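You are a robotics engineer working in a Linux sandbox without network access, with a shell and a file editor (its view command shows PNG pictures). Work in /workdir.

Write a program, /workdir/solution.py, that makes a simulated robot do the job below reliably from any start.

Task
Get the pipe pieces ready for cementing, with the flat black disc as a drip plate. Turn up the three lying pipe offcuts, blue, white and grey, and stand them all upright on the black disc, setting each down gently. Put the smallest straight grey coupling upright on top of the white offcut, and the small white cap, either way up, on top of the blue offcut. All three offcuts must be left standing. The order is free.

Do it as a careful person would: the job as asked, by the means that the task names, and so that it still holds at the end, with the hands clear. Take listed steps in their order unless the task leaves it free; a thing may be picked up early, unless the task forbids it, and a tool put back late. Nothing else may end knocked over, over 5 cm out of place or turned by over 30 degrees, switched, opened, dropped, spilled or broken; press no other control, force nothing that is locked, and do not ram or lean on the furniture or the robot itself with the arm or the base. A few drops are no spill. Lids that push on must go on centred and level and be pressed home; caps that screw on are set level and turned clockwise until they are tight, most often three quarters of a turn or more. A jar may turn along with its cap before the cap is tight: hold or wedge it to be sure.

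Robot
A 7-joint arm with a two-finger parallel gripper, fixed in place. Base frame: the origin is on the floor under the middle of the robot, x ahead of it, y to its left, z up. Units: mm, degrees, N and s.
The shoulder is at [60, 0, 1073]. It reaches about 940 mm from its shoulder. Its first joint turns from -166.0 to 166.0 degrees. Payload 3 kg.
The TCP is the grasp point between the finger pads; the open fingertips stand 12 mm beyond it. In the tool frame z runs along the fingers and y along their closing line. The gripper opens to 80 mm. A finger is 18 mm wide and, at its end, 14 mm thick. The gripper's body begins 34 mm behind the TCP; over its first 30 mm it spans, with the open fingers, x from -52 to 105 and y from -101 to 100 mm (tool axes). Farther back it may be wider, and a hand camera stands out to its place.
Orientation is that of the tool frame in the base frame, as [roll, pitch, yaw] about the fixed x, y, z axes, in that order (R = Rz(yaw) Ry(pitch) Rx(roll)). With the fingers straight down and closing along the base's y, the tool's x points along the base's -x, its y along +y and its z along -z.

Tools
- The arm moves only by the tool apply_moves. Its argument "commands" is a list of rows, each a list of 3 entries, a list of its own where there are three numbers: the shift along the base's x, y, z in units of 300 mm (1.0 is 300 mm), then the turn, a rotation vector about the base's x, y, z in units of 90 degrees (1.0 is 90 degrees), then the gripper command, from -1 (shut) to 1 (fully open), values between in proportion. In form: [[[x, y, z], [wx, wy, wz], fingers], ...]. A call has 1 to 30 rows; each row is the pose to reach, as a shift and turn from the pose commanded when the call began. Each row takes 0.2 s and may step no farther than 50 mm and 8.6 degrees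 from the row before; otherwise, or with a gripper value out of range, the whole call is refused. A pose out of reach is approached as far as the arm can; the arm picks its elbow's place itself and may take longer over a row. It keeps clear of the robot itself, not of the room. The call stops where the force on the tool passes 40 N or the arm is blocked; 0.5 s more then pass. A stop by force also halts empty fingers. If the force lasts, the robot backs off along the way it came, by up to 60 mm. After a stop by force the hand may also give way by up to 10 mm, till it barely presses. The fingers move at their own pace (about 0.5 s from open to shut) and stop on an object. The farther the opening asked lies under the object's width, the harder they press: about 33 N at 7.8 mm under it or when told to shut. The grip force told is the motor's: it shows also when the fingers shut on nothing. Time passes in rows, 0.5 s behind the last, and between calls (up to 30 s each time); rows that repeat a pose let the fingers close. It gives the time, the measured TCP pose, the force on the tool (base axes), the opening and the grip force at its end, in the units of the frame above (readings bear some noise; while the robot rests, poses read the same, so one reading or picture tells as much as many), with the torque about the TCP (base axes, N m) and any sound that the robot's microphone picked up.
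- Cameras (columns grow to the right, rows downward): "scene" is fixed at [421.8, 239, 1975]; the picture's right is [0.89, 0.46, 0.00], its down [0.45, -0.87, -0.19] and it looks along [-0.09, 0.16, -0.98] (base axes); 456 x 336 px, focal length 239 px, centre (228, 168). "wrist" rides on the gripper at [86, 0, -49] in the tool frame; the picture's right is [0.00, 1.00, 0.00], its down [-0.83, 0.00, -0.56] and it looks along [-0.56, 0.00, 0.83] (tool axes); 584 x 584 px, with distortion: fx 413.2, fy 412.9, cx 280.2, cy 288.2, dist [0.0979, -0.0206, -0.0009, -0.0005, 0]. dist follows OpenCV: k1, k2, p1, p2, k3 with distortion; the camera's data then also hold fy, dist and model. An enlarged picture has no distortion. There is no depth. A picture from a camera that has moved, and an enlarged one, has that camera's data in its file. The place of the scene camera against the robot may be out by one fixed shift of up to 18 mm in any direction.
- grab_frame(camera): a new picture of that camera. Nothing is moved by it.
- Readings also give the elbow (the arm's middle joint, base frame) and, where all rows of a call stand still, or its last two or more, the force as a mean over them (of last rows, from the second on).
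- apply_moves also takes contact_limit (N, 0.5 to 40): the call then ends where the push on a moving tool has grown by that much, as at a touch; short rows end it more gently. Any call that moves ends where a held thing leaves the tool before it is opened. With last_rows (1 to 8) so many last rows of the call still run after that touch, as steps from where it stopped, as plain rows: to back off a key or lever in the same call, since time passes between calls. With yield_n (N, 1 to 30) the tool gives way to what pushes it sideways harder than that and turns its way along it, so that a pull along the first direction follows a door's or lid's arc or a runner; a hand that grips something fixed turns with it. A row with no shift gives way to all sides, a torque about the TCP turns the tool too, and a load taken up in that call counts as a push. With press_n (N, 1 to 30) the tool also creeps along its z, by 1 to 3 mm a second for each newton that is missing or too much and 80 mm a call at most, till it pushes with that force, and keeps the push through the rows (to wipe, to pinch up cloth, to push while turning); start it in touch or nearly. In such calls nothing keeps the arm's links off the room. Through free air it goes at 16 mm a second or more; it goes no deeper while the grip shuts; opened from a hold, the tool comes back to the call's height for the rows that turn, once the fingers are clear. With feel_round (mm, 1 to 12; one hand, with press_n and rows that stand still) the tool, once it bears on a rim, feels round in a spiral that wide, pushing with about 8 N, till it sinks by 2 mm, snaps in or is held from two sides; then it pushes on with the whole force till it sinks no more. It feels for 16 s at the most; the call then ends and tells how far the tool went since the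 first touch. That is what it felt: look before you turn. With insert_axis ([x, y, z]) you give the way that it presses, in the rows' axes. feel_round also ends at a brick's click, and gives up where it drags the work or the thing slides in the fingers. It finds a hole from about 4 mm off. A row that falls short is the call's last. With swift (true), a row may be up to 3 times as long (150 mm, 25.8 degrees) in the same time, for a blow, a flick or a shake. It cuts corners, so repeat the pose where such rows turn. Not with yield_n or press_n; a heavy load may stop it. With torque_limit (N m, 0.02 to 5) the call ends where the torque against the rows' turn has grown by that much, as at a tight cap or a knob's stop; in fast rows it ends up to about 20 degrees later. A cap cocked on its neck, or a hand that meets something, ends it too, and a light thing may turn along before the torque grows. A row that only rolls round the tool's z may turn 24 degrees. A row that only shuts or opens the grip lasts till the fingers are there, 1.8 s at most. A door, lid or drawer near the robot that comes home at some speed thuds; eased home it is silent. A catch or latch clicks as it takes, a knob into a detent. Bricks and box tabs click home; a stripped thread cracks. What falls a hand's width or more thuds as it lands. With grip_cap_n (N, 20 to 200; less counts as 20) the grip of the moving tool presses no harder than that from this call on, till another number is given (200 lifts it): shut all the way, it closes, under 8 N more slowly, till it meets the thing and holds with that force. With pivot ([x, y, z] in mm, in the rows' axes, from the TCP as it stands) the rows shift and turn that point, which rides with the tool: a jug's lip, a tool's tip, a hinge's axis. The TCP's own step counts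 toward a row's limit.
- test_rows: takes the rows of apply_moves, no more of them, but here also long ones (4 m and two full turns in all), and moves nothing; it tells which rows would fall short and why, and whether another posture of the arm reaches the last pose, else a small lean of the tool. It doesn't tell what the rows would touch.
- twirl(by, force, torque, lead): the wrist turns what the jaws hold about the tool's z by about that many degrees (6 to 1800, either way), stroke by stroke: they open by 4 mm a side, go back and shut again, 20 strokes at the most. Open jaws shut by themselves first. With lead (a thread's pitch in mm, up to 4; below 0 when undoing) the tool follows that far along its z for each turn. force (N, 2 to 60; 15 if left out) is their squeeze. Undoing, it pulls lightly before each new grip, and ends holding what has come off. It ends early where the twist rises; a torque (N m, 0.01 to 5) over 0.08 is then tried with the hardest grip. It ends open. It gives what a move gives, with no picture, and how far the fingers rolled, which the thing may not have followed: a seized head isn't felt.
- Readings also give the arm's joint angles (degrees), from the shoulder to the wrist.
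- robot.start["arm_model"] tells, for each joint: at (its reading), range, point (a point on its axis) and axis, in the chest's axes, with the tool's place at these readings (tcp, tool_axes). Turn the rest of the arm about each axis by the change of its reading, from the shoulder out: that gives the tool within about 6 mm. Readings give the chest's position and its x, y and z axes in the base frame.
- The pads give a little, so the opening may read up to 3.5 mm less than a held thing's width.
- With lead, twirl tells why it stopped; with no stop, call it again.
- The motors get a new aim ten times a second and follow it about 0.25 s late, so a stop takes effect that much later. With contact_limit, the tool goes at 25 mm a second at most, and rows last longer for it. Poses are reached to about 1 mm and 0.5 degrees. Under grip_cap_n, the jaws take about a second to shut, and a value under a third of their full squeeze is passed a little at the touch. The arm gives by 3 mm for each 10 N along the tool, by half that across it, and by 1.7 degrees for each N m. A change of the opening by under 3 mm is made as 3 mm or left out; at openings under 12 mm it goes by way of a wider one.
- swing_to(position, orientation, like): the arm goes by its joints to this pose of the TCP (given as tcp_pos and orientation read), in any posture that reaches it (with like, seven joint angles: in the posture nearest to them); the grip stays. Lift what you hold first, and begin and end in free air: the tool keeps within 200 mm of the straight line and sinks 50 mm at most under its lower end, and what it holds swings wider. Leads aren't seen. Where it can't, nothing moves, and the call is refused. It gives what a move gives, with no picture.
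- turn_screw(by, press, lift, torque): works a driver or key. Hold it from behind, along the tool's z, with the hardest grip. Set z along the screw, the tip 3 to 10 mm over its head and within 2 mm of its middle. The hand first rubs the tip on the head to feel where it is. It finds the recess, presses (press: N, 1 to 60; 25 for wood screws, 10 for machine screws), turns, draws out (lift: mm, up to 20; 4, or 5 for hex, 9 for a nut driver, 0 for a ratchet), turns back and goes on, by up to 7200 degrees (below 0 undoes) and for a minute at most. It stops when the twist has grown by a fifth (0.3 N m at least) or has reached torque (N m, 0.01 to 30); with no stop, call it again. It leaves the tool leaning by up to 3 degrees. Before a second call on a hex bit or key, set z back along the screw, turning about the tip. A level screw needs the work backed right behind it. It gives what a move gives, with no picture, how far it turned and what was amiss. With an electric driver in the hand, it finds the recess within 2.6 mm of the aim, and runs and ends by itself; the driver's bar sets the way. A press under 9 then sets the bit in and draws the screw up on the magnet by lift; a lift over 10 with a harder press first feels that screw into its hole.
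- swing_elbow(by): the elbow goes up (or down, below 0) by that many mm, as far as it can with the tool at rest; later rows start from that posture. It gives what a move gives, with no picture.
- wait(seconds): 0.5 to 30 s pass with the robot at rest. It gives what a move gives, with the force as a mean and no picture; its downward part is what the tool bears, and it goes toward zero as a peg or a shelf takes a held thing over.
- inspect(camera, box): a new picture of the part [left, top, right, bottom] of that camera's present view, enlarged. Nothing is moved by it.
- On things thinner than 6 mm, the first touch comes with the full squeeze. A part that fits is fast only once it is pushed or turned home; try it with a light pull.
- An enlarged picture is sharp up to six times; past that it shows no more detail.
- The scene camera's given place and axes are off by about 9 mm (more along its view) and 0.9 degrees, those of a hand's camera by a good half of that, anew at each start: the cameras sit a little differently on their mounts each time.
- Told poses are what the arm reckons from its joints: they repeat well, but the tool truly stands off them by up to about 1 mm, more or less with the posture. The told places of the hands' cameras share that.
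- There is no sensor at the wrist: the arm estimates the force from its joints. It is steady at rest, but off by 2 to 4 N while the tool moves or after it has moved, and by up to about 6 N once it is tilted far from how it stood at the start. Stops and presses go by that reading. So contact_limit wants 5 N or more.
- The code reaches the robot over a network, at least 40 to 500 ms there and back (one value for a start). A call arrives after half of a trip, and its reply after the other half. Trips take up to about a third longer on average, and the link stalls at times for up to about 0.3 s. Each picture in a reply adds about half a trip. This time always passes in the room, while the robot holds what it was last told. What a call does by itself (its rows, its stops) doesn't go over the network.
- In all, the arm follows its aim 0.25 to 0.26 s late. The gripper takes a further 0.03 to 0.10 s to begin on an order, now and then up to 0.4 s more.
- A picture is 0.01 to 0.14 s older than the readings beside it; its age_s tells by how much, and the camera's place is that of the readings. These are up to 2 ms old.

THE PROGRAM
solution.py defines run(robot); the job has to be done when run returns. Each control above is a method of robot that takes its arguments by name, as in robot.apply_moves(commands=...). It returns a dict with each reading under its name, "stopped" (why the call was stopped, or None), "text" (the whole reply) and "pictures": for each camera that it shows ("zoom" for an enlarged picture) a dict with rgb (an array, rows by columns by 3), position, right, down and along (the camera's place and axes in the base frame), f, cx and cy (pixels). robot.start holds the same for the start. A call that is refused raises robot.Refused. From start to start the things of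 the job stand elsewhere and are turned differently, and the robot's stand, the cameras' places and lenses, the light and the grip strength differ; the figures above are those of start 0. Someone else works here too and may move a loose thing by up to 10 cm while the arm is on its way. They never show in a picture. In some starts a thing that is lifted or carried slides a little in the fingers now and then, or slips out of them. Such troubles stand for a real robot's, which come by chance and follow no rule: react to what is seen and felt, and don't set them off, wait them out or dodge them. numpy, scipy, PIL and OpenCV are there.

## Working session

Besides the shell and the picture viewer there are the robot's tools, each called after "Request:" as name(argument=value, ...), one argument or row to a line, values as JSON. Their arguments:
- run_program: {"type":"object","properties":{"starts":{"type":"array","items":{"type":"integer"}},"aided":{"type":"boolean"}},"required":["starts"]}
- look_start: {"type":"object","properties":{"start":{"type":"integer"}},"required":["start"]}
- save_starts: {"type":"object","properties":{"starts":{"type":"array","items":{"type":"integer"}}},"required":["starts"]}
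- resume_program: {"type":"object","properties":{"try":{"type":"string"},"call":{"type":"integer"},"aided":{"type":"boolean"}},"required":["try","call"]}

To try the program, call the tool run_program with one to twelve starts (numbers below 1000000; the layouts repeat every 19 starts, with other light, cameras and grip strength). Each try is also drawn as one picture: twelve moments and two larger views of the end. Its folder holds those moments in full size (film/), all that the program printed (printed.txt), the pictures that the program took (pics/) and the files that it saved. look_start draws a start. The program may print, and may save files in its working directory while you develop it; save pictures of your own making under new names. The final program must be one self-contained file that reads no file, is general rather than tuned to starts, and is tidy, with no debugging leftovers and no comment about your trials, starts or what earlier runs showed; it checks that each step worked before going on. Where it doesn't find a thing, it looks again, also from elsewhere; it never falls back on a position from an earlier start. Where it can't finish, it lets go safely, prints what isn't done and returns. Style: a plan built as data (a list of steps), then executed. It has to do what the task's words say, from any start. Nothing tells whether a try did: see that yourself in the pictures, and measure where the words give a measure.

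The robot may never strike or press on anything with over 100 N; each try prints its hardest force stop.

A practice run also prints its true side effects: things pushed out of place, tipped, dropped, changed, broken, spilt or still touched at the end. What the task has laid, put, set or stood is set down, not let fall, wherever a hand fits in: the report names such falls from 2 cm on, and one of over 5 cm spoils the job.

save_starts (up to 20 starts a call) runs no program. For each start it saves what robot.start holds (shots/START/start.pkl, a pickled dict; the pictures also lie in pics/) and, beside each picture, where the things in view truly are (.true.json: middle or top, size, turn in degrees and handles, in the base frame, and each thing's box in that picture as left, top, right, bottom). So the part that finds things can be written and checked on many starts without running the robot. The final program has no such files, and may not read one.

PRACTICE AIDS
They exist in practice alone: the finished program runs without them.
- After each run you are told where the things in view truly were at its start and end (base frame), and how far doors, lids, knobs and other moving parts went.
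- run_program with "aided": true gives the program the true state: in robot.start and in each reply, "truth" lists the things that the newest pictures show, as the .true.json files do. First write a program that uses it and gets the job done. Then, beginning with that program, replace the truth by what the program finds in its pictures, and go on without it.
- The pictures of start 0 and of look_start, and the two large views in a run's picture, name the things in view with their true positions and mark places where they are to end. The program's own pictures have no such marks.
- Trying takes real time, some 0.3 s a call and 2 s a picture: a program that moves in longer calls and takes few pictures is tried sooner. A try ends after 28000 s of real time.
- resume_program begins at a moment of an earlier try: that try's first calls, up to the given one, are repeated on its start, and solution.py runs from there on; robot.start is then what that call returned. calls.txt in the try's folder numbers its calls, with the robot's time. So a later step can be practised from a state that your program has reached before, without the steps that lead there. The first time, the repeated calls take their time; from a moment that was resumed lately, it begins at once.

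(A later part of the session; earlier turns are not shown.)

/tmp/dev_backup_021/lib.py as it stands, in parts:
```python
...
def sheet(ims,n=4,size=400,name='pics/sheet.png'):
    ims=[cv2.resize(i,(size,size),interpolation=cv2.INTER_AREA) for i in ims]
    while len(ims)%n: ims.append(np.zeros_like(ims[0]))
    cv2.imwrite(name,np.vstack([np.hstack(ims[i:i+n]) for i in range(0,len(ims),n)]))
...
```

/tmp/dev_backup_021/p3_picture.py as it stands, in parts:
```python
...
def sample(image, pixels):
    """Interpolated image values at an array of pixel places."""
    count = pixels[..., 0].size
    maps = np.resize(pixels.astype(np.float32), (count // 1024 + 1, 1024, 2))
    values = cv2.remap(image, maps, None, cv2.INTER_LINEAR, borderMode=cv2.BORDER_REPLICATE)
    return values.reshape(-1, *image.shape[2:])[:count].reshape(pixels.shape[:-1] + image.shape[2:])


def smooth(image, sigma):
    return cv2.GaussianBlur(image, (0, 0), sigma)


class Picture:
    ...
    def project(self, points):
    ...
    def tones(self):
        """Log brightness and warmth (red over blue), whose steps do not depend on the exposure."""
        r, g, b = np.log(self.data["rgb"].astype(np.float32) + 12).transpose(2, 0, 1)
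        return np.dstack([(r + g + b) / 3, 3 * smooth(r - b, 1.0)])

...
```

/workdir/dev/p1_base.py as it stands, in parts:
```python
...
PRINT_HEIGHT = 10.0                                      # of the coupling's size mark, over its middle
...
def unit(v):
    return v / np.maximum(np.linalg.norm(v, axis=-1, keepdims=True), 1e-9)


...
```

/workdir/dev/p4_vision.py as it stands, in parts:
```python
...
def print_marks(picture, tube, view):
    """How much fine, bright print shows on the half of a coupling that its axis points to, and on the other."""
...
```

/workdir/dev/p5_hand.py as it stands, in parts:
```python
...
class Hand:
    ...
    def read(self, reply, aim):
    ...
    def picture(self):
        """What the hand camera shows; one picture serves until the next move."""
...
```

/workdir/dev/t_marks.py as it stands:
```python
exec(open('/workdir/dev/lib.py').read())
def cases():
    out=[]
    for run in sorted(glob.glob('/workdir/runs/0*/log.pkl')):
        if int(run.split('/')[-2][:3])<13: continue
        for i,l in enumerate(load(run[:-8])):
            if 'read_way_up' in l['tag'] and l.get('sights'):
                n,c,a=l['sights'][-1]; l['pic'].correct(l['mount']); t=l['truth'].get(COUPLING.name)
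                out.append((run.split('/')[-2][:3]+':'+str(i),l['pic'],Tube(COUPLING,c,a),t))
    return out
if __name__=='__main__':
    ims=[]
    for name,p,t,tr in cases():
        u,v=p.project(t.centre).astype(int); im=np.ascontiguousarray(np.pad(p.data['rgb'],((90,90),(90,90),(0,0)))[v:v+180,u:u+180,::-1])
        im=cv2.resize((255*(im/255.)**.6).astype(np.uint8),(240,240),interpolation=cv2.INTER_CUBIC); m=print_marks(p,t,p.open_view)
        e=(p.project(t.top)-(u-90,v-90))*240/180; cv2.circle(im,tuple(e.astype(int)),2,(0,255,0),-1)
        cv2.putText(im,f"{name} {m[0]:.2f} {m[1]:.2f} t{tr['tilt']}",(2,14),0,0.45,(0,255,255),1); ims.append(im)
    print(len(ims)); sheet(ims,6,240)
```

```bash
cd /workdir; cat dev/p7_job.py
```

```text
# --------------------------------------------------------------------------- doing the job

MOST_MISHAPS = 12                                        # for any one thing
ELBOW_ROOM = 140.0                                       # things this close may bar the way to another

# Leans for taking a thing, in groups; the most wished first.
TO_TURN_UP = (42, 46, 38, 52, 58), (-60,)
ONTO_DISC = (35, 45, 20), (-35,)
OUT_OF_TRAY = (-15, 8, 0), (-30, -38), (16, 25, 35)
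ONTO_OFFCUT = (-38, -30, -45), (-15, 8, 0), (16, 25, 35)
TO_LAY_DOWN = ((46, -58, 39),)
TO_SHIFT_STANDING = ((8, 0, 16, -15, -25, 25, -35, 35, -45),)
TO_SHIFT_LYING = ((90, 75, 60, -75),)


class Job(Scout):
    """Works through a plan, always from what the room is seen to be like."""

    def __init__(self, robot, plan):
        super().__init__(robot)
        self.plan = plan
        self.mishaps = Counter()
        self.failed_poses = []
        self.blank_readings = 0

    # ---- choosing how to take a thing and where to put it

    def places_on_base(self, step):
        """Where the thing's middle may go, and a cost for each place; the cheapest first."""
        base, rise = self.room.tubes[step.base], UP * step.thing.length / 2
        if step.base != DISC:
            return (base.top + rise)[None], np.zeros(1)
        ahead = bearing(base.centre - self.planner.arm.shoulder)
        wished = {other.thing: base.top + other.spot[0] * heading(ahead) + other.spot[1] * heading(ahead + 90)
                  for other in self.plan if other.base == DISC and not self.is_done(other)}
        feet = np.vstack([wished.pop(step.thing)] + [base.top + out * heading(ahead + np.arange(0.0, 360, 600 / out))
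                                                     for out in (15, 30, 48)])
        free = self.free_around(feet + 12 * UP, step.thing, DISC)
        cost = np.linalg.norm(feet - feet[0], axis=1) / 12 + np.maximum(48 - free, 0) / 2
        for spot in wished.values():
            cost += np.maximum(64 - np.linalg.norm(feet - spot, axis=1), 0) / 4
        best = ranked(np.where(free > 30, cost, np.inf))
        return feet[best] + rise, cost[best]

    def places_on_bench(self, tube, upright):
        """Free places on the bench near the thing, to put it down and take it anew."""
        room = self.room
        feet = room.bench.point(np.arange(110.0, 300, 45)[:, None], np.arange(*room.span, 40)).reshape(-1, 3)
        free = self.free_around(feet + 3 * UP, tube.kind) - (0 if upright else tube.kind.length / 2)
        reach = np.linalg.norm((feet - self.planner.arm.shoulder)[:, :2], axis=1)
        cost = (np.linalg.norm((feet - tube.centre)[:, :2], axis=1) / 200 + np.abs(reach - 600) / 200
                + np.maximum(120 - free, 0) / 15)
        best = ranked(np.where(free > 45, cost, np.inf))[:12]
        return feet[best] + UP * (tube.kind.length / 2 if upright else tube.kind.radius * FLAT), cost[best]

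    def free_around(self, points, *ignored):
        """Distance from the points to the tray and to the other things."""
        free = [tube.distance(points) for kind, tube in self.room.tubes.items() if kind not in ignored]
        return np.min(free + [self.room.tray.beyond(points, TRAY_OUTSIDE)], axis=0)

    def failures(self, poses):
        """How often a pose like each of these has been tried in vain."""
        return np.array([sum(stretch(pose, failed, 15, 15) < 1 for failed in self.failed_poses) for pose in poses])

    def ways_to_place(self, held, places, upright, slack=0.0):
        """(middle, azimuth) pairs for setting the held thing down, the best first."""
        places, shape = list(zip(*places)), hand_shape(release_opening(held.kind)) - (0, 0, 0, slack)
        for first in range(0, len(places), 8):
            centres, azimuths, costs = map(np.array, zip(*[
                (centre, azimuth, cost) for centre, cost in places[first:first + 8]
                for azimuth in self.planner.azimuths(centre)]))
            poses = place_poses(held, centres, azimuths, upright)
            costs = costs + self.planner.rate(standoff(poses), poses, shape) + self.failures(poses)
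            if np.isfinite(costs).any():
                return [(centres[i], azimuths[i]) for i in ranked(costs)]
        return []

    def ways_to_pick(self, tube, grip):
        """Poses for taking the thing in this grip, the best first; those that failed twice are left out."""
        poses = pick_poses(tube, grip, self.planner.azimuths(tube.centre, 7.5))
        if not len(poses):
            return poses
        cost = self.planner.rate(shifted(poses, HOVER * UP), poses, hand_shape(grip.opening))
        failures = self.failures(poses)
        cost += np.where(failures < 2, failures, np.inf) + np.abs(poses[:, 3] - self.hand.pose[3]) / 1000
        return poses[ranked(cost)]

    def choose_grip(self, kind, step=None):
        """A grip and poses that take the thing to its base or, failing that, aside; None if there are none."""
        room, tube = self.room, self.room.tubes[kind]
        options = []                                        # leans, places and whether it ends upright
        if tube.upright and tube.way < 0:
            options.append((TO_LAY_DOWN, self.places_on_bench(tube, False), False))
        elif tube.unread:                                   # all its sides show once it stands free
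            options.append((TO_SHIFT_STANDING if tube.upright else TO_TURN_UP, self.places_on_bench(tube, True), True))
        elif step is not None and self.is_ready(step.base):
            leans = (TO_TURN_UP if not tube.upright else ONTO_DISC if step.base == DISC
                     else OUT_OF_TRAY if room.tray.holds(tube.centre) else ONTO_OFFCUT)
            options.append((leans, self.places_on_base(step), True))
        options.append((TO_SHIFT_STANDING if tube.upright else TO_SHIFT_LYING,
                        self.places_on_bench(tube, tube.upright), tube.upright))
        for leans, places, upright in options:
            for grip in (grip for group in leans for grip in grips(kind, group)):
                poses = self.ways_to_pick(tube, grip)
                with room.without(kind):
                    if len(poses) and self.ways_to_place(as_held(tube, grip, poses[0, :3], tool_axes(poses[0])),
                                                         places, upright):
                        return grip, poses
        return None

    def rakes(self, tube, on_top):
        """(cost, poses to begin in, stroke) for each way to draw the thing along the ground."""
        room, planner, shape = self.room, self.planner, hand_shape(FULL_OPENING)
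        pulls = room.tray.yaw + np.arange(0.0, 360, 5) if tube.upright else bearing(tube.axis) + np.arange(0.0, 360, 90)
        for pull, length in itertools.product(pulls, (26.0, 42.0, 60.0)):
            stroke = length * heading(pull)
            swept = tube.skin() + np.linspace(STILL, stroke, 8)[1:, None]
            with room.without(DISC):
                if room.distances(swept[swept[..., 2] > tube.centre[2]]).min() < 1.5:
                    continue
            poses = rake_poses(tube, pull, planner.azimuths(tube.centre).mean(), on_top)
            poses = poses[planner.gap(poses, shape[::9]) > 0]
            if len(poses):
                cost = sum(planner.rate(shifted(poses, way), poses, shape) for way in (HOVER * UP, stroke))
                if np.isfinite(cost).any():
                    yield cost.min() + length / 20, poses[ranked(cost)], stroke

    def choose_rake(self, tube):
        """Poses to begin in, a stroke, and whether the finger goes on top, as it does for want of room behind."""
        (leans,) = TO_SHIFT_STANDING if tube.upright else TO_SHIFT_LYING
        roomy = list(grips(tube.kind, leans))[:len(leans)]
        for on_top in (False, True) if tube.upright else (False,):
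            with self.room.without(tube.kind):
                for _, poses, stroke in sorted(self.rakes(tube, on_top), key=lambda option: option[0]):
                    drawn = replace(tube, centre=tube.centre + stroke)
                    if on_top or any(len(self.ways_to_pick(drawn, grip)) for grip in roomy):
                        return poses, stroke + 3 * unit(stroke), on_top
        raise Trouble(f"found no way to take the {tube.kind.name}")

    # ---- picking and placing

    def take(self, kind, step=None, spared=()):
        """Pick the thing up. If there is no way to it, put aside what bars it, or else draw it clear."""
        room = self.room
        for _ in range(5):
            laden = any(room.stands_on(other, kind) for other in TOP_DOWN)
            choice = None if laden else self.choose_grip(kind, step)
            if choice is not None:
                return self.pick(kind, *choice)
            gaps = {other: apart(tube.centre, room.tubes[kind].centre) for other, tube in room.tubes.items()
                    if other in TOP_DOWN and other not in (kind, DISC, *spared)}
            near = [other for other in sorted(gaps, key=gaps.get) if gaps[other] < ELBOW_ROOM]
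            with room.without(*near):
                barred = near and self.choose_grip(kind)
            if barred:
                spared += (near[0],)
                self.find(near[0])
                self.take(near[0], None, spared + (kind,))
                self.put_aside()
            else:
                self.rake(kind)
            self.find(kind)
        raise Trouble(f"the {kind.name} is still out of the fingers' reach")

    def rake(self, kind):
        """Draw the thing with one finger to where it can be taken."""
        hand, room = self.hand, self.room
        poses, stroke, on_top = self.choose_rake(room.tubes[kind])
        hand.set_fingers(FULL_OPENING)
        pose = shifted(self.approach(kind, shifted(poses, HOVER * UP)), -HOVER * UP)
        if hand.feel_toward(shifted(pose, 5 * on_top * UP), 6, 2.5):
            raise Knock(f"the hand met something over the {kind.name}")
        if on_top:
            hand.feel_toward(shifted(pose, -6 * UP), 5, 0.6)
            pose = shifted(hand.pose, -1.0 * UP)
        if hand.feel_toward(shifted(pose, stroke), 9, 2.5):
            raise Knock(f"the {kind.name} met something as it was drawn")
        room.tubes[kind] = replace(room.tubes[kind], centre=room.tubes[kind].centre + stroke)
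        back = shifted(hand.pose, 4 * UP if on_top else -2 * unit(stroke))
        hand.follow([hand.pose, back, shifted(back, HOVER * UP)], 0.5)

    def pick(self, kind, grip, poses):
        hand, room = self.hand, self.room
        self.failed_poses.append(poses[0])
        hand.set_fingers(grip.opening)
        hover = self.approach(kind, shifted(poses, HOVER * UP))
        tube = room.tubes[kind]
        poses = pick_poses(tube, grip, hover[3] + np.array([-20.0, 0.0, 20.0]))
        pose = poses[np.abs(poses[:, 3] - hover[3]).argmin()]
        hand.settle_at(shifted(pose, 0.7 * HOVER * UP))
        if not hand.feel_toward(pose, 10, 5.0):
            hand.settle_at(pose)
        elif hand.pose[2] < pose[2] + 8:                    # the fingertips are on the ground already
            hand.settle_at(shifted(hand.pose, 2 * UP))
        else:
            raise Knock(f"the fingers met something over the {kind.name}")
        held = as_held(tube, grip, hand.origin, hand.axes)
        hand.set_fingers(0.0)
        if abs(hand.width - 2 * kind.radius) > 4.2:
            hand.set_fingers(grip.opening)
            raise Knock(f"the fingers did not close on the {kind.name}")
        hand.held = held
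        del room.tubes[kind]
        self.failed_poses.pop()
        hand.follow([hand.pose, shifted(pose, 25 * UP)], 0.6)

    def measure_load(self):
        """See how the held thing sits now; the pads keep it centred along their closing line."""
        fit = fit_load(self.hand.picture(), self.hand.held)
        if fit.support > 0.4:
            leeway = np.array([np.inf, 2.0, np.inf])
            self.hand.held = replace(fit.tube, centre=np.clip(fit.tube.centre, -leeway, leeway))

    def set_down(self, places, upright, base=None):
        """Carry the held thing to one of the places, lower it till it touches, and let go."""
        hand, room, kind = self.hand, self.room, self.hand.held.kind
        self.measure_load()
        ways = self.ways_to_place(hand.held, places, upright) or self.ways_to_place(hand.held, places, upright, 2.5)
        if not ways:
            raise Unreachable(f"found no place for the {kind.name}")
        goals = standoff(place_poses(hand.held, *map(np.array, zip(*ways)), upright))
        if base is None:
            goal, shift = self.travel(goals), STILL
        else:
            before = room.tubes[base]
            goal = self.approach(base, goals)
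            shift = room.tubes[base].centre - before.centre
        centre, azimuth = ways[np.abs(goals - goal).sum(1).argmin()]
        centre = centre + shift
        self.failed_poses.append(place_poses(hand.held, [centre], [azimuth], upright)[0])
        for height in (13.0, 6.0):
            self.measure_load()
            (pose,) = place_poses(hand.held, [centre], [azimuth], upright)
            if self.planner.gap(pose[None], hand_shape(release_opening(kind)))[0] < -3.5:
                raise Trouble(f"the {kind.name} has slid too far in the fingers")
            hand.settle_at(shifted(pose, height * UP))
        if not hand.feel_toward(shifted(pose, -10 * UP), 5, 0.8):
            hand.follow([hand.pose, shifted(pose, 25 * UP)], 0.5)
            raise Knock(f"the {kind.name} met nothing to stand on")
        placed = Tube(kind, centre, UP if upright else heading(bearing(hand.load[0].axis)), hand.held.way)
        room.tubes[kind], hand.held = placed, None
        self.failed_poses.pop()
        room.doubtful.add(kind)
        hand.set_fingers(release_opening(kind))
        hand.follow([hand.pose, standoff(hand.pose)], 0.5)
        if self.sight(hand.picture(), placed, 5, strict=True):
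            room.note(placed)

    def put_aside(self):
        """Set the held thing on the bench: standing if it is held about upright or is to be read, else lying."""
        (tube,) = self.hand.load
        steep = tube.unread or (abs(tube.axis[2]) > (0.3 if tube.kind.length < 50 else 0.7) and tube.way >= 0)
        for upright in (steep, not steep):
            with suppress(Unreachable):
                return self.set_down(self.places_on_bench(tube, upright), upright)
        self.let_go()
        raise Knock(f"the {tube.kind.name} had to be put down askew")

    def let_go(self):
        """Lower the held thing, however it sits in the fingers, till it touches the bench, and leave it."""
        hand = self.hand
        (tube,) = hand.load
        centres, _ = self.places_on_bench(tube, False)
        with suppress(Unreachable):
            self.travel(posed(centres + hand.origin - tube.centre + 90 * UP, *hand.pose[3:]))
        while hand.pose[2] > self.room.bench.top and not hand.feel_toward(shifted(hand.pose, -40 * UP), 6, 2.0):
            pass
        (hand.dropped,), hand.held = hand.load, None
        hand.set_fingers(release_opening(tube.kind))
        hand.follow([hand.pose, standoff(hand.pose)], 0.5)

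    # ---- working through the plan

    def is_done(self, step):
        return (self.room.stands_on(step.thing, step.base) and self.is_ready(step.base)
                and (not step.thing.marked or self.room.tubes[step.thing].way > 0))

    def is_ready(self, base):
        return all(self.is_done(step) for step in self.plan if step.thing == base)

    def next_step(self):
        """The first step that is open and can be tried; one that keeps failing lets the others go first."""
        steps = [step for step in self.plan if not self.is_done(step) and self.is_ready(step.base)
                 and self.mishaps[step.thing] < MOST_MISHAPS]
        return min(steps, key=lambda step: self.mishaps[step.thing] // 3, default=None)

    def do(self, step):
        hand, room = self.hand, self.room
        if step.base not in room.tubes:
            self.find(step.base)
        if hand.held is None:
            self.find(step.thing)
            if room.tubes[step.thing].unread:
                self.read_way_up(step.thing)
                self.blank_readings += room.tubes[step.thing].unread
            if room.tubes[step.thing].unread and self.blank_readings > 3:
                print(f"The print on the {step.thing.name} does not show, so its way up is a guess.")
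                room.tubes[step.thing] = replace(room.tubes[step.thing], way=1)
            if self.is_done(step):
                return
            self.take(step.thing, step)
        if self.is_ready(step.base) and hand.held.way >= 0 and not hand.held.unread:
            with suppress(Unreachable):
                return self.set_down(self.places_on_base(step), True, step.base)
        self.mishaps[step.thing] += 1
        self.put_aside()

    def recover(self, trouble):
        """After a mishap: back away, and doubt whatever may have been knocked."""
        hand, room = self.hand, self.room
        if hand.dropped is not None:
            room.tubes[hand.dropped.kind] = room.landed(hand.dropped)
            room.doubtful.add(hand.dropped.kind)
            hand.dropped = None
        if isinstance(trouble, Knock):
            room.doubtful |= {kind for kind, tube in room.tubes.items()
                              if kind in TOP_DOWN and apart(tube.centre, hand.origin) < 150}
        if self.planner.gap(hand.pose[None], hand.shape)[0] < 20:
            ways_out = [[hand.pose, away] for away in (shifted(hand.pose, 50 * UP), standoff(hand.pose))]
            with suppress(Trouble):
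                hand.follow(max(ways_out, key=lambda path: self.planner.gap(sampled(path)[1:], hand.shape).min()), 0.5)

    def attempt(self, subject, action, *arguments):
        """Run one piece of work; a mishap is told, counted against its subject and recovered from."""
        try:
            action(*arguments)
            return True
        except Trouble as trouble:
            print(f"Trying again: {trouble}.")
            self.mishaps[subject] += trouble.weight
            self.recover(trouble)
            return False

    def work(self):
        hand, room = self.hand, self.room
        if not any(self.attempt(None, self.survey) for _ in range(4)):
            return
        reviewed = False
        for _ in range(MOST_MISHAPS * 12):
            step = self.next_step()
            in_doubt = [kind for kind in TOP_DOWN if kind in room.doubtful and self.mishaps[kind] < MOST_MISHAPS
                        and (step is None or kind != step.thing)]
            if in_doubt:
                self.attempt(in_doubt[0], self.find, in_doubt[0])
            elif hand.held is not None and (step is None or step.thing != hand.held.kind or self.flipped):
                self.attempt(hand.held.kind, self.put_aside)
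            elif step is not None:
                self.attempt(step.thing, self.do, step)
                reviewed = False
            elif not reviewed:
                room.doubtful |= set(TOP_DOWN)
                reviewed = True
            else:
                return


def run(robot):
    job = Job(robot, PLAN)
    try:
        job.work()
    except Exception as error:                              # whatever it was, leave the room safe
        print(f"Stopped early: {error!r}.")
    if job.hand.held is not None:
        with suppress(Trouble):
            job.let_go()
    for step in PLAN:
        if not job.is_done(step) or step.thing in job.room.doubtful:
            print(f"Not done: the {step.thing.name} is not seen standing on the {step.base.name}.")
```

```bash
cd /workdir; cat dev/p1_base.py dev/p3_picture.py
```

```text
"""Stand three pipe offcuts on the black disc, then put a coupling and a cap on two of them.

Units are mm and degrees in the robot's base frame. A hand pose is (x, y, z, azimuth, tilt, roll).
At tilt 0 the fingers point down; a positive tilt swings them toward the azimuth, which brings the
hand camera underneath. The roll is the slope of the fingers' closing line, and mostly 0.
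"""
import itertools
from collections import Counter
from contextlib import contextmanager, suppress
from dataclasses import dataclass, replace
from functools import cached_property, partial

import cv2
import numpy as np
from scipy.ndimage import maximum_filter
from scipy.optimize import least_squares
from scipy.signal import fftconvolve
from scipy.spatial.transform import Rotation


# --------------------------------------------------------------------------- the things and the plan

@dataclass(frozen=True)
class Kind:
    """A sort of tube: outer and inner radius, length, colour, and whether print marks its upper end."""
    name: str
    radius: float
    bore: float
    length: float
    colour: str
    marked: bool = False


GREY = Kind("grey offcut", 16.0, 13.5, 80.0, "grey")
WHITE = Kind("white offcut", 16.0, 13.5, 100.0, "white")
BLUE = Kind("blue offcut", 16.0, 13.5, 130.0, "blue")
CAP = Kind("white cap", 17.0, 13.0, 16.0, "white")
COUPLING = Kind("smallest coupling", 14.0, 10.0, 39.0, "grey", marked=True)
MIDDLE_COUPLING = Kind("middle coupling", 16.5, 12.5, 46.0, "grey")
LARGE_COUPLING = Kind("large coupling", 20.0, 16.0, 56.0, "grey")
DISC = Kind("black disc", 80.0, 75.5, 7.0, "white")      # known by its bright rim
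KINDS = (DISC, BLUE, WHITE, GREY, CAP, LARGE_COUPLING, MIDDLE_COUPLING, COUPLING)
ELBOW_ARMS = (Kind("large elbow", 20.0, 16.0, 68.0, "grey"), Kind("middle elbow", 16.5, 12.5, 56.0, "grey"),
              Kind("small elbow", 14.0, 10.0, 48.0, "grey"))
PRINT_HEIGHT = 10.0                                      # of the coupling's size mark, over its middle
TOP_DOWN = (CAP, COUPLING, BLUE, WHITE, GREY, DISC)      # the job's things, the uppermost first


@dataclass(frozen=True)
class Step:
    """Stand `thing` upright on `base`; `spot` is (away from the robot, leftward) from its middle."""
    thing: Kind
    base: Kind
    spot: tuple = (0.0, 0.0)


# Far before near and short before tall, so that the hand never reaches across what stands.
PLAN = [
    Step(GREY, DISC, (30.0, 0.0)),
    Step(WHITE, DISC, (-24.0, 40.0)),
    Step(BLUE, DISC, (-24.0, -40.0)),
    Step(COUPLING, WHITE),
    Step(CAP, BLUE),
]

BENCH_HEIGHT, BENCH_DEPTH = 860.0, 550.0
SHELF_FRONT, SHELF_UNDERSIDE = 420.0, 305.0              # from the bench's front edge and top
TRAY_INSIDE, TRAY_OUTSIDE = np.array([146.0, 196.0]), np.array([158.0, 208.0])
TRAY_FLOOR, TRAY_RIM = 4.0, 110.0
CAMERA_PLACE = np.array([86.0, 0.0, -49.0])              # in the tool frame
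CAMERA_LOOK = np.array([-0.563, 0.0, 0.826])
FULL_OPENING = 80.0
FLAT = 0.95                                              # a lying tube's middle over its radius
UP, STILL = np.array([0.0, 0.0, 1.0]), np.zeros(3)


class Trouble(Exception):
    """A part of a step did not work; the step can be tried anew."""
    weight = 1


class Missing(Trouble):
    """A thing does not show anywhere on the bench."""
    weight = 4


class Knock(Trouble):
    """Something was met or has fallen, so things near the hand may have been disturbed."""


class Unreachable(Trouble):
    """No clear way was found, and nothing has been moved."""


# --------------------------------------------------------------------------- geometry

def unit(v):
    return v / np.maximum(np.linalg.norm(v, axis=-1, keepdims=True), 1e-9)


def heading(angle):
    a = np.radians(angle)
    return np.stack([np.cos(a), np.sin(a), np.zeros_like(a)], -1)


def bearing(v):
    return np.degrees(np.arctan2(v[..., 1], v[..., 0]))


def nearest_turn(angle, to, period=360.0):
    return angle + period * np.round((to - angle) / period)


def apart(a, b):
    """Level distance between two points."""
    return float(np.hypot(a[0] - b[0], a[1] - b[1]))


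def posed(place, azimuth, tilt, roll=0.0):
    return np.stack(np.broadcast_arrays(*np.transpose(place), azimuth, tilt, roll), -1)


def tool_axes(poses):
    """Rotation matrices of hand poses."""
    ahead, tilt, roll = heading(poses[..., 3]), np.radians(poses[..., 4:5]), np.radians(poses[..., 5:6])
    up = np.cos(roll) * UP - np.sin(roll) * np.cross(UP, ahead)
    x = -np.cos(tilt) * ahead - np.sin(tilt) * up
    z = np.sin(tilt) * ahead - np.cos(tilt) * up
    return np.stack([x, np.cross(z, x), z], -1)


def shifted(pose, by):
    return pose + np.r_[by, STILL]


def outside_corner(a, b):
    """Signed distance from a corner, given the signed distances from its two faces."""
    return np.hypot(np.maximum(a, 0), np.maximum(b, 0)) + np.minimum(np.maximum(a, b), 0)


@dataclass(frozen=True)
class Tube:
    """A thing's middle and axis, in the base frame or, while it is held, in the tool frame.

    `way` is 1 if the axis points to the end that belongs on top, -1 if it points away from it, and
    0 if that is not known or makes no odds.
    """
    kind: Kind
    centre: np.ndarray
    axis: np.ndarray
    way: int = 0

    @property
    def upright(self):
        return abs(self.axis[2]) > 0.9

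    @property
    def unread(self):
        """Whether it has a right way up that is not known."""
        return self.kind.marked and self.way == 0

    @property
    def top(self):
        return self.centre + self.axis * self.kind.length / 2

    @property
    def foot(self):
        return self.centre - self.axis * self.kind.length / 2

    def in_tool(self, origin, axes):
        return replace(self, centre=(self.centre - origin) @ axes, axis=self.axis @ axes)

    def in_base(self, origin, axes):
        return replace(self, centre=origin + axes @ self.centre, axis=axes @ self.axis)

    def normals(self, step):
        """Directions across the axis, `step` degrees apart."""
        side = unit(np.cross(self.axis, np.eye(3)[np.abs(self.axis).argmin()]))
        return heading(np.arange(0.0, 360, step))[:, :2] @ [side, np.cross(side, self.axis)]

    def skin(self, margin=0.0):
        """Points all over the outer wall."""
        spine = np.linspace(self.foot, self.top, int(self.kind.length / 15) + 2)
        return (spine[:, None] + (self.kind.radius + margin) * self.normals(30)).reshape(-1, 3)

    def overlaps(self, other):
        return DISC not in (self.kind, other.kind) and self.distance(other.skin(-6.0)).min() < 0

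    def distance(self, points):
        offset = points - self.centre
        along = offset @ self.axis
        across = np.sqrt(np.maximum((offset ** 2).sum(-1) - along ** 2, 0))
        return outside_corner(across - self.kind.radius, np.abs(along) - self.kind.length / 2)


def standing(kind, foot):
    return Tube(kind, foot + UP * kind.length / 2, UP)


@dataclass(frozen=True)
class Bench:
    """`yaw` points from the front edge to the wall; the edge is `front` from the robot's origin."""
    yaw: float
    front: float
    top: float = BENCH_HEIGHT
    doubt: float = 0.0

    def point(self, depth, along, height=0.0):
        depth, along = np.broadcast_arrays(depth, along)
        return ((self.front + depth)[..., None] * heading(self.yaw)
                + along[..., None] * heading(self.yaw + 90) + (self.top + height) * UP)

    def depth(self, points):
        return points @ heading(self.yaw) - self.front

    def along(self, points):
        return points @ heading(self.yaw + 90)

    def distance(self, points):
        """Distance from the wall and the shelf over the bench."""
        depth, height = self.depth(points) + self.doubt, points[..., 2] - self.top
        return np.minimum(BENCH_DEPTH - depth, outside_corner(SHELF_FRONT - depth, SHELF_UNDERSIDE - height))


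@dataclass(frozen=True)
class Tray:
    """`centre` lies on the bench top; `yaw` runs along the short sides."""
    centre: np.ndarray
    yaw: float
    doubt: float = 0.0

    def beyond(self, points, half):
        offset = points - self.centre
        return outside_corner(np.abs(offset @ heading(self.yaw)) - half[0],
                              np.abs(offset @ heading(self.yaw + 90)) - half[1])

    def holds(self, points):
        return self.beyond(points, TRAY_INSIDE) < 0

    def walls_between(self, a, b):
        """Points on each wall that has these two places on different sides."""
        for side in range(4):
            out, along = heading(self.yaw + 90 * side), heading(self.yaw + 90 * side + 90)
            inner, outer, half = TRAY_INSIDE[side % 2], TRAY_OUTSIDE[side % 2], TRAY_OUTSIDE[1 - side % 2]
            if ((a - self.centre) @ out > inner) != ((b - self.centre) @ out > inner):
                grid = itertools.product((inner, outer), np.linspace(-half, half, 15), np.linspace(0, TRAY_RIM, 4))
                yield self.centre + np.array(list(grid)) @ [out, along, UP]

    def distance(self, points):
        height, inside = points[..., 2] - self.centre[2], self.beyond(points, TRAY_INSIDE)
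        walls = outside_corner(np.maximum(-inside, self.beyond(points, TRAY_OUTSIDE)), height - TRAY_RIM)
        return np.minimum(walls, outside_corner(inside, height - TRAY_FLOOR)) - self.doubt


class Room:
    """What has been seen so far."""

    def __init__(self, bench):
        self.bench = bench
        self.tray = None
        self.tubes = {}
        self.doubtful = set()           # things that may not be where `tubes` has them
        self.elbows = []                # as two tubes each
        self.span = (0.0, 0.0)          # the stretch along the bench on which things were seen
        self.warmth = 0.0               # the bench top's colour in this light

    def ground(self, points):
        """Height of the surface that a thing at these places would rest on."""
        z = np.full(points.shape[:-1], self.bench.top)
        if self.tray is not None:
            z = z + TRAY_FLOOR * self.tray.holds(points)
        if DISC in self.tubes:
            off = np.linalg.norm((points - self.tubes[DISC].centre)[..., :2], axis=-1)
            z = z + DISC.length * (off < DISC.radius)
        return z

    def distances(self, points):
        """The points' distances from the bench top, then from each other solid thing."""
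        solids = [solid for solid in (self.bench, self.tray, *self.tubes.values(), *self.elbows) if solid is not None]
        return np.array([points[..., 2] - self.bench.top] + [solid.distance(points) for solid in solids])

    def stands_on(self, kind, base):
        if kind not in self.tubes or base not in self.tubes:
            return False
        upper, lower = self.tubes[kind], self.tubes[base]
        leeway = base.bore - kind.radius if base == DISC else 6.0
        return (upper.upright and lower.upright and abs(upper.foot[2] - lower.top[2]) < 4
                and apart(upper.foot, lower.top) < leeway)

    def landed(self, tube):
        """Where a thing that has left the fingers most likely is."""
        ground = np.r_[tube.centre[:2], self.ground(tube.centre)]
        tops = [other.top for kind, other in self.tubes.items()
                if kind != DISC and other.upright and apart(other.top, tube.foot) < 10]
        for foot in tops + [ground]:
            if tube.upright and abs(tube.foot[2] - foot[2]) < 30:
                return replace(standing(tube.kind, foot), way=tube.way)
        return Tube(tube.kind, ground + FLAT * tube.kind.radius * UP, heading(bearing(tube.axis)))

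    @contextmanager
    def without(self, *kinds):
        """The room as it will be once these things are lifted."""
        kept = self.tubes
        self.tubes = {kind: tube for kind, tube in kept.items() if kind not in kinds}
        try:
            yield
        finally:
            self.tubes = kept

    def note(self, tube):
        """Take a sighting as certain; it also bears out the offcut that the thing stands on."""
        self.tubes[tube.kind] = tube
        self.doubtful -= {tube.kind} | {base for base in self.tubes if base != DISC and self.stands_on(tube.kind, base)}


# --------------------------------------------------------------------------- pictures

def sample(image, pixels):
    """Interpolated image values at an array of pixel places."""
    count = pixels[..., 0].size
    maps = np.resize(pixels.astype(np.float32), (count // 1024 + 1, 1024, 2))
    values = cv2.remap(image, maps, None, cv2.INTER_LINEAR, borderMode=cv2.BORDER_REPLICATE)
    return values.reshape(-1, *image.shape[2:])[:count].reshape(pixels.shape[:-1] + image.shape[2:])


def smooth(image, sigma):
    return cv2.GaussianBlur(image, (0, 0), sigma)


class Picture:
    """A picture with its camera; `hand` is the tool's (origin, axes, opening) if it rides on it."""

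    def __init__(self, data, hand=None):
        self.data, self.hand = data, hand
        self.told_origin = np.array(data["position"]) if hand is None else hand[0] + hand[1] @ CAMERA_PLACE
        told = np.c_[data["right"], data["down"], data["along"]]
        self.told_axes = Rotation.from_matrix(told).as_matrix()
        self.size = np.array(data["rgb"].shape[1::-1])
        self.slope_cache = {}
        self.correct(np.zeros(6))

    def correct(self, mount):
        """Apply the camera's mounting error: a shift and a turn in its own axes."""
        self.origin = self.told_origin + self.told_axes @ mount[:3]
        self.axes = self.told_axes @ Rotation.from_rotvec(mount[3:], degrees=True).as_matrix()

    def project(self, points):
        local = (points - self.origin) @ self.axes
        depth = np.maximum(local[..., 2], 1.0)
        a, b = np.clip(local[..., 0] / depth, -1.6, 1.6), np.clip(local[..., 1] / depth, -1.6, 1.6)
        k1, k2, p1, p2 = self.data.get("dist", np.zeros(5))[:4]
        r2 = a * a + b * b
        grow = 1 + (k1 + k2 * r2) * r2 + 2 * (p1 * b + p2 * a)
        return np.stack([self.data["cx"] - 0.5 + self.data["f"] * (a * grow + p2 * r2),
                         self.data["cy"] - 0.5 + self.data.get("fy", self.data["f"]) * (b * grow + p1 * r2)], -1)

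    def pixel_size(self, point):
        return np.linalg.norm(point - self.origin) / self.data["f"]

    def cover(self, mask, points):
        points = points[(points - self.origin) @ self.axes[:, 2] > 5]
        if len(points) > 2:
            cv2.fillConvexPoly(mask, cv2.convexHull(self.project(points).round().astype(np.int32)), 0)

    @cached_property
    def open_view(self):
        """1 where the room shows, 0 at the border and behind the fingers."""
        mask = np.zeros(self.size[::-1], np.float32)
        mask[3:-3, 3:-3] = 1
        if self.hand is not None:
            origin, axes, opening = self.hand
            finger = FINGER[:, :3] * 1.1 + (0, opening / 2 + 1, 0)
            for side in (1, -1):
                self.cover(mask, origin + finger * (1, side, 1) @ axes.T)
        return mask

    def view_past(self, tubes):
        """The open view without what these tubes hide."""
        mask = self.open_view.copy()
        for tube in tubes:
            self.cover(mask, tube.skin(1.0))
        return mask

    def shows(self, pixels):
        return sample(self.open_view, pixels) > 0.99

    @cached_property
    def tones(self):
        """Log brightness and warmth (red over blue), whose steps do not depend on the exposure."""
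        r, g, b = np.log(self.data["rgb"].astype(np.float32) + 12).transpose(2, 0, 1)
        return np.dstack([(r + g + b) / 3, 3 * smooth(r - b, 1.0)])

    def slopes(self, blur):
        """Change of brightness and warmth per pixel, rightward and downward."""
        if blur not in self.slope_cache:
            down, right = np.gradient(smooth(self.tones, blur), axis=(0, 1))
            self.slope_cache[blur] = np.dstack([right, down]) * (2.5 * blur)
        return self.slope_cache[blur]


def find_bench(pictures, near=None):
    """The bench by its two long edges: the floor before it is warmer, the wall behind it lighter."""
    if near is None:
        yaws, fronts, reach, top = np.arange(-120, 120, 1.5), np.arange(200, 620, 8.0), 18, BENCH_HEIGHT
    else:
        yaws, fronts, reach, top = near.yaw + np.arange(-3, 3.1, 0.2), near.front + np.arange(-40, 41, 2.0), 4, near.top
    edges = ((0.0, 1, -0.54), (BENCH_DEPTH, 0, 0.7))      # depth, tone and its step toward the wall
    votes = np.zeros((len(yaws), len(fronts)))
    for (i, yaw), picture, (depth, tone, step) in itertools.product(enumerate(yaws), pictures, edges):
        line = Bench(yaw, depth, top).point(fronts[:, None], np.arange(-700, 700, 12.0))
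        before, behind = (picture.project(line + way * heading(yaw)) for way in (-reach, reach))
        change = (sample(picture.tones, behind) - sample(picture.tones, before))[..., tone] / step
        votes[i] += (np.clip(change, 0, 1) ** 2 * picture.shows(before) * picture.shows(behind)).sum(1)
    i, j = np.unravel_index(votes.argmax(), votes.shape)
    return Bench(yaws[i], fronts[j], top)
```

View /workdir/pics/sheet.png

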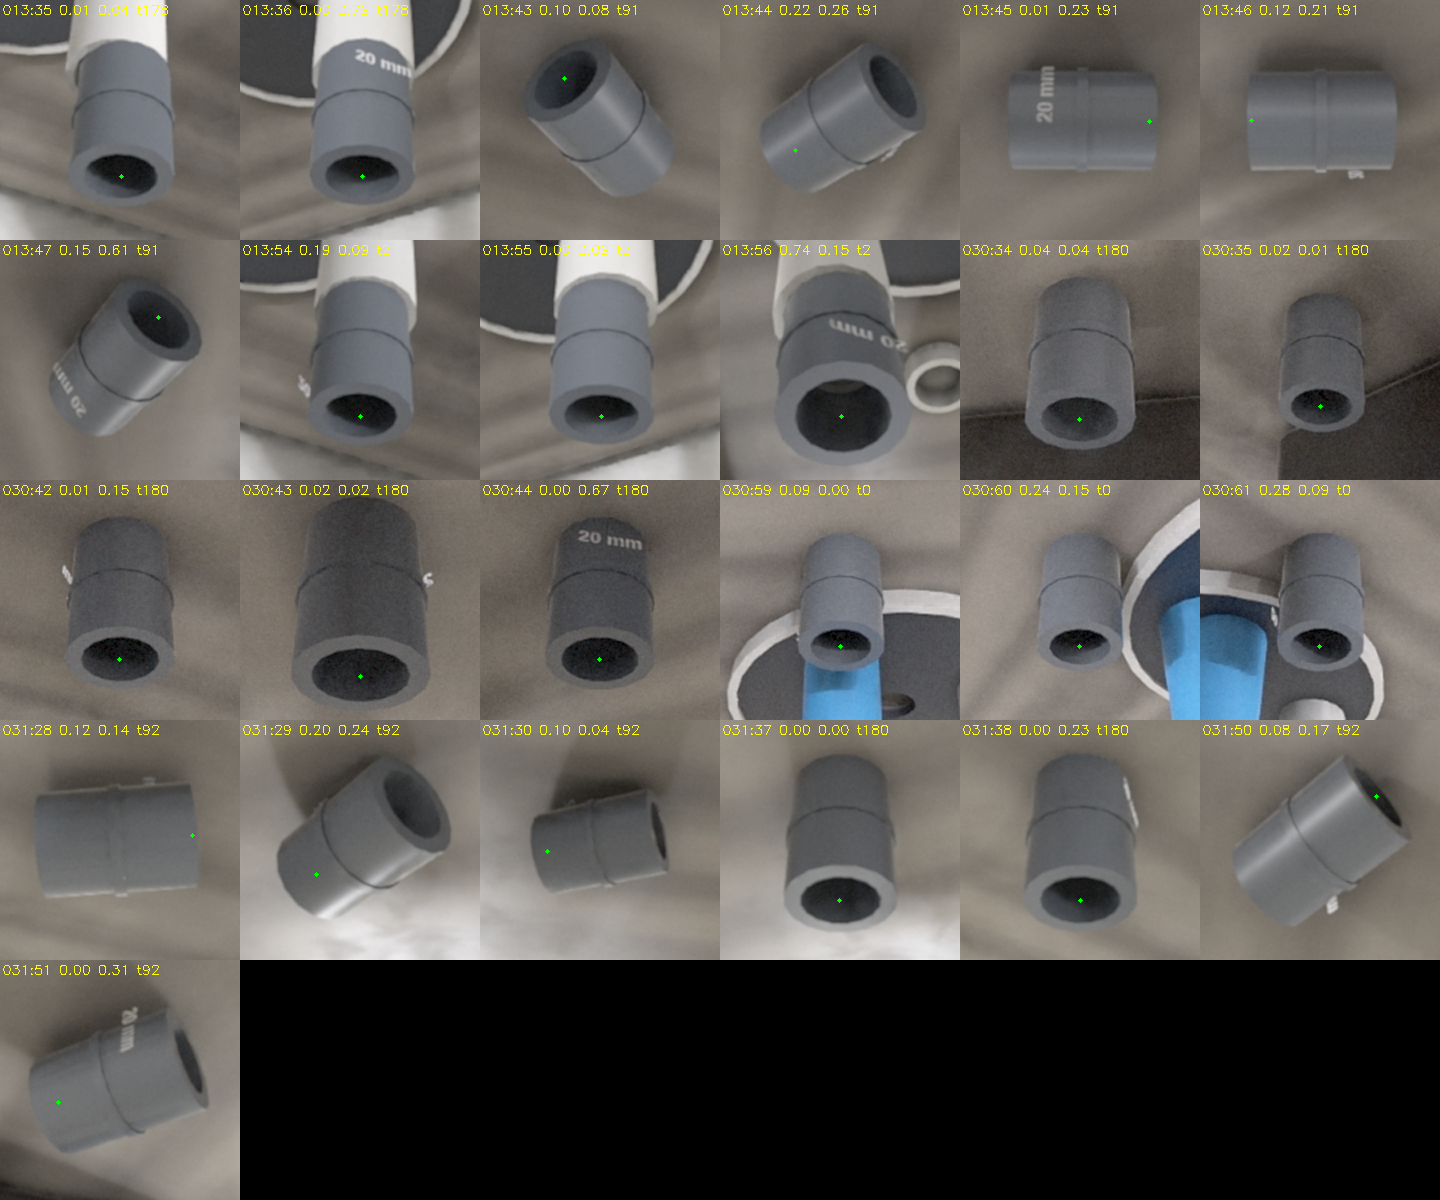

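```bash
cd /workdir; cat dev/ed.py dev/mk.sh; cat > /tmp/tm.py <<'EOF'
exec(open('/workdir/dev/t_marks.py').read().split("if __name__")[0])
def pm(picture, tube, view, k=17, fac=0.35, lo=0.3, sc=0.2):
    normals, heights = tube.normals(2), np.arange(-18.0, 18.1, 0.5)
    wall = tube.centre + tube.kind.radius * normals[:, None] + heights[:, None] * tube.axis
    pixels = picture.project(wall)
    bright = sample(smooth(picture.tones[..., 0], 0.8), pixels)
    marks = cv2.morphologyEx(bright, cv2.MORPH_TOPHAT, np.ones((1, k), np.uint8))
    facing = (unit(picture.origin - wall) * normals[:, None]).sum(-1) > fac
    amounts = np.clip(marks / sc - lo, 0, 1) * sample(view, pixels) * facing
    return np.array([amounts[:, np.abs(heights - side * PRINT_HEIGHT) <= 3].sum() for side in (1, -1)]) / 400, bright*facing, marks*facing
ims=[]
for name,p,t,tr in cases():
    r=[pm(p,t,p.open_view,*a)[0].round(2) for a in ((17,.35,.3,.2),(17,.45,.3,.2),(17,.35,.6,.15),(13,.35,.6,.15),(17,.45,1,.1))]
    print(name, print_marks(p,t,p.open_view).round(2), *r)
    _,b,m=pm(p,t,p.open_view)
    sh=90-int(np.average(np.arange(180),weights=None) if False else 0)
    c=np.angle(np.sum((b[:,36]>0)*np.exp(2j*np.pi*np.arange(180)/180)))/(2*np.pi)*180
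    b=np.roll(b,int(90-c),0)[50:130]; m=np.roll(m,int(90-c),0)[50:130]
    im=np.hstack([np.clip((b-np.median(b[b>0]))*200+100,0,255),np.clip(m*600,0,255)]).astype(np.uint8)
    im=cv2.cvtColor(cv2.resize(im,(240,240)),cv2.COLOR_GRAY2BGR); cv2.putText(im,name,(2,14),0,0.45,(0,255,255),1); ims.append(im)
sheet(ims,6,240)
EOF
python /tmp/tm.py
```

```text
def sub(path, old, new, count=1):
    path='/workdir/dev/'+path
    s=open(path).read()
    assert s.count(old)>=1, (path, old)
    open(path,'w').write(s.replace(old,new,count))
def between(path, a, b, new):
    path='/workdir/dev/'+path
    s=open(path).read(); i=s.index(a); j=s.index(b,i) if b else len(s)
    open(path,'w').write(s[:i]+new+s[j:])
#!/bin/bash
cd /workdir; cat dev/p[1-7]_*.py "$@" > solution.py; python -c "import ast;ast.parse(open('solution.py').read())"
013:35 [0.01 0.04] [0. 0.] [0. 0.] [0. 0.] [0. 0.] [0. 0.]
013:36 [0.   0.79] [0.   0.59] [0.   0.48] [0.   0.58] [0.   0.57] [0.   0.49]
013:43 [0.1  0.08] [0. 0.] [0. 0.] [0. 0.] [0. 0.] [0. 0.]
013:44 [0.22 0.26] [0. 0.] [0. 0.] [0. 0.] [0. 0.] [0. 0.]
013:45 [0.01 0.23] [0.   0.61] [0.   0.55] [0.  0.6] [0.  0.6] [0.   0.56]
013:46 [0.12 0.21] [0. 0.] [0. 0.] [0. 0.] [0. 0.] [0. 0.]
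013:47 [0.15 0.61] [0.   0.56] [0.   0.47] [0.   0.55] [0.   0.54] [0.   0.48]
013:54 [0.19 0.09] [0. 0.] [0. 0.] [0. 0.] [0. 0.] [0. 0.]
013:55 [0.   0.09] [0. 0.] [0. 0.] [0. 0.] [0. 0.] [0. 0.]
013:56 [0.74 0.15] [0.39 0.  ] [0.31 0.  ] [0.38 0.  ] [0.38 0.  ] [0.31 0.  ]
030:34 [0.04 0.04] [0. 0.] [0. 0.] [0. 0.] [0. 0.] [0. 0.]
030:35 [0.02 0.01] [0.   0.01] [0. 0.] [0. 0.] [0. 0.] [0. 0.]
030:42 [0.01 0.15] [0. 0.] [0. 0.] [0. 0.] [0. 0.] [0. 0.]
030:43 [0.02 0.02] [0.   0.01] [0.   0.01] [0. 0.] [0. 0.] [0. 0.]
030:44 [0.   0.67] [0.   0.72] [0.   0.66] [0.   0.71] [0.  0.7] [0.   0.66]
030:59 [0.09 0.  ] [0. 0.] [0. 0.] [0. 0.] [0. 0.] [0. 0.]
030:60 [0.24 0.15] [0. 0.] [0. 0.] [0. 0.] [0. 0.] [0. 0.]
030:61 [0.28 0.09] [0. 0.] [0. 0.] [0. 0.] [0. 0.] [0. 0.]
031:28 [0.12 0.14] [0. 0.] [0. 0.] [0. 0.] [0. 0.] [0. 0.]
031:29 [0.2  0.24] [0. 0.] [0. 0.] [0. 0.] [0. 0.] [0. 0.]
031:30 [0.1  0.04] [0.01 0.  ] [0.01 0.  ] [0. 0.] [0. 0.] [0. 0.]
031:37 [0. 0.] [0. 0.] [0. 0.] [0. 0.] [0. 0.] [0. 0.]
031:38 [0.   0.23] [0. 0.] [0. 0.] [0. 0.] [0. 0.] [0. 0.]
031:50 [0.08 0.17] [0. 0.] [0. 0.] [0. 0.] [0. 0.] [0. 0.]
031:51 [0.   0.31] [0.   0.37] [0.   0.29] [0.   0.36] [0.   0.35] [0.   0.28]
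```

```bash
cd /workdir; cat >> /tmp/tm.py <<'EOF'
print('perturbed')
rng=np.random.default_rng(0)
for name,p,t,tr in cases():
    out=[]
    for a in ((17,.35,.6,.15),(17,.45,.6,.15),(17,.55,.6,.15)):
        r=np.array([pm(p,replace(t,centre=t.centre+rng.uniform(-1.5,1.5,3)),p.open_view,*a)[0] for _ in range(25)])
        d=r[:,0]-r[:,1]; out.append(f"{d.min():6.2f} {d.max():6.2f} |")
    print(name,*out)
EOF
python /tmp/tm.py | sed -n '/perturbed/,$p'
```

```text
perturbed
013:35  -0.00   0.00 |  -0.00   0.00 |   0.00   0.00 |
013:36  -0.68  -0.23 |  -0.57  -0.29 |  -0.42  -0.12 |
013:43  -0.00   0.00 |   0.00   0.00 |   0.00   0.00 |
013:44  -0.05   0.00 |   0.00   0.00 |   0.00   0.00 |
013:45  -0.67  -0.48 |  -0.61  -0.43 |  -0.55  -0.42 |
013:46  -0.09   0.00 |  -0.01   0.00 |   0.00   0.00 |
013:47  -0.60  -0.37 |  -0.52  -0.24 |  -0.42  -0.19 |
013:54  -0.00   0.00 |   0.00   0.00 |   0.00   0.00 |
013:55   0.00   0.00 |   0.00   0.00 |   0.00   0.00 |
013:56   0.07   0.47 |   0.01   0.34 |   0.00   0.00 |
030:34   0.00   0.00 |   0.00   0.00 |   0.00   0.00 |
030:35  -0.00   0.01 |  -0.00   0.00 |   0.00   0.00 |
030:42  -0.00   0.00 |   0.00   0.00 |   0.00   0.00 |
030:43  -0.00   0.00 |  -0.00   0.00 |  -0.00   0.00 |
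030:44  -0.77  -0.43 |  -0.70  -0.51 |  -0.60  -0.22 |
030:59   0.00   0.03 |   0.00   0.00 |   0.00   0.00 |
030:60   0.00   0.00 |   0.00   0.00 |   0.00   0.00 |
030:61  -0.00   0.05 |   0.00   0.00 |   0.00   0.00 |
031:28  -0.00   0.00 |  -0.00   0.00 |  -0.00   0.00 |
031:29  -0.03   0.00 |  -0.02   0.00 |  -0.02   0.00 |
031:30  -0.00   0.02 |  -0.00   0.01 |  -0.00   0.00 |
031:37   0.00   0.00 |   0.00   0.00 |   0.00   0.00 |
031:38  -0.11   0.00 |  -0.00   0.00 |   0.00   0.00 |
031:50  -0.00   0.00 |   0.00   0.00 |   0.00   0.00 |
031:51  -0.41  -0.24 |  -0.33  -0.17 |  -0.28  -0.10 |
```

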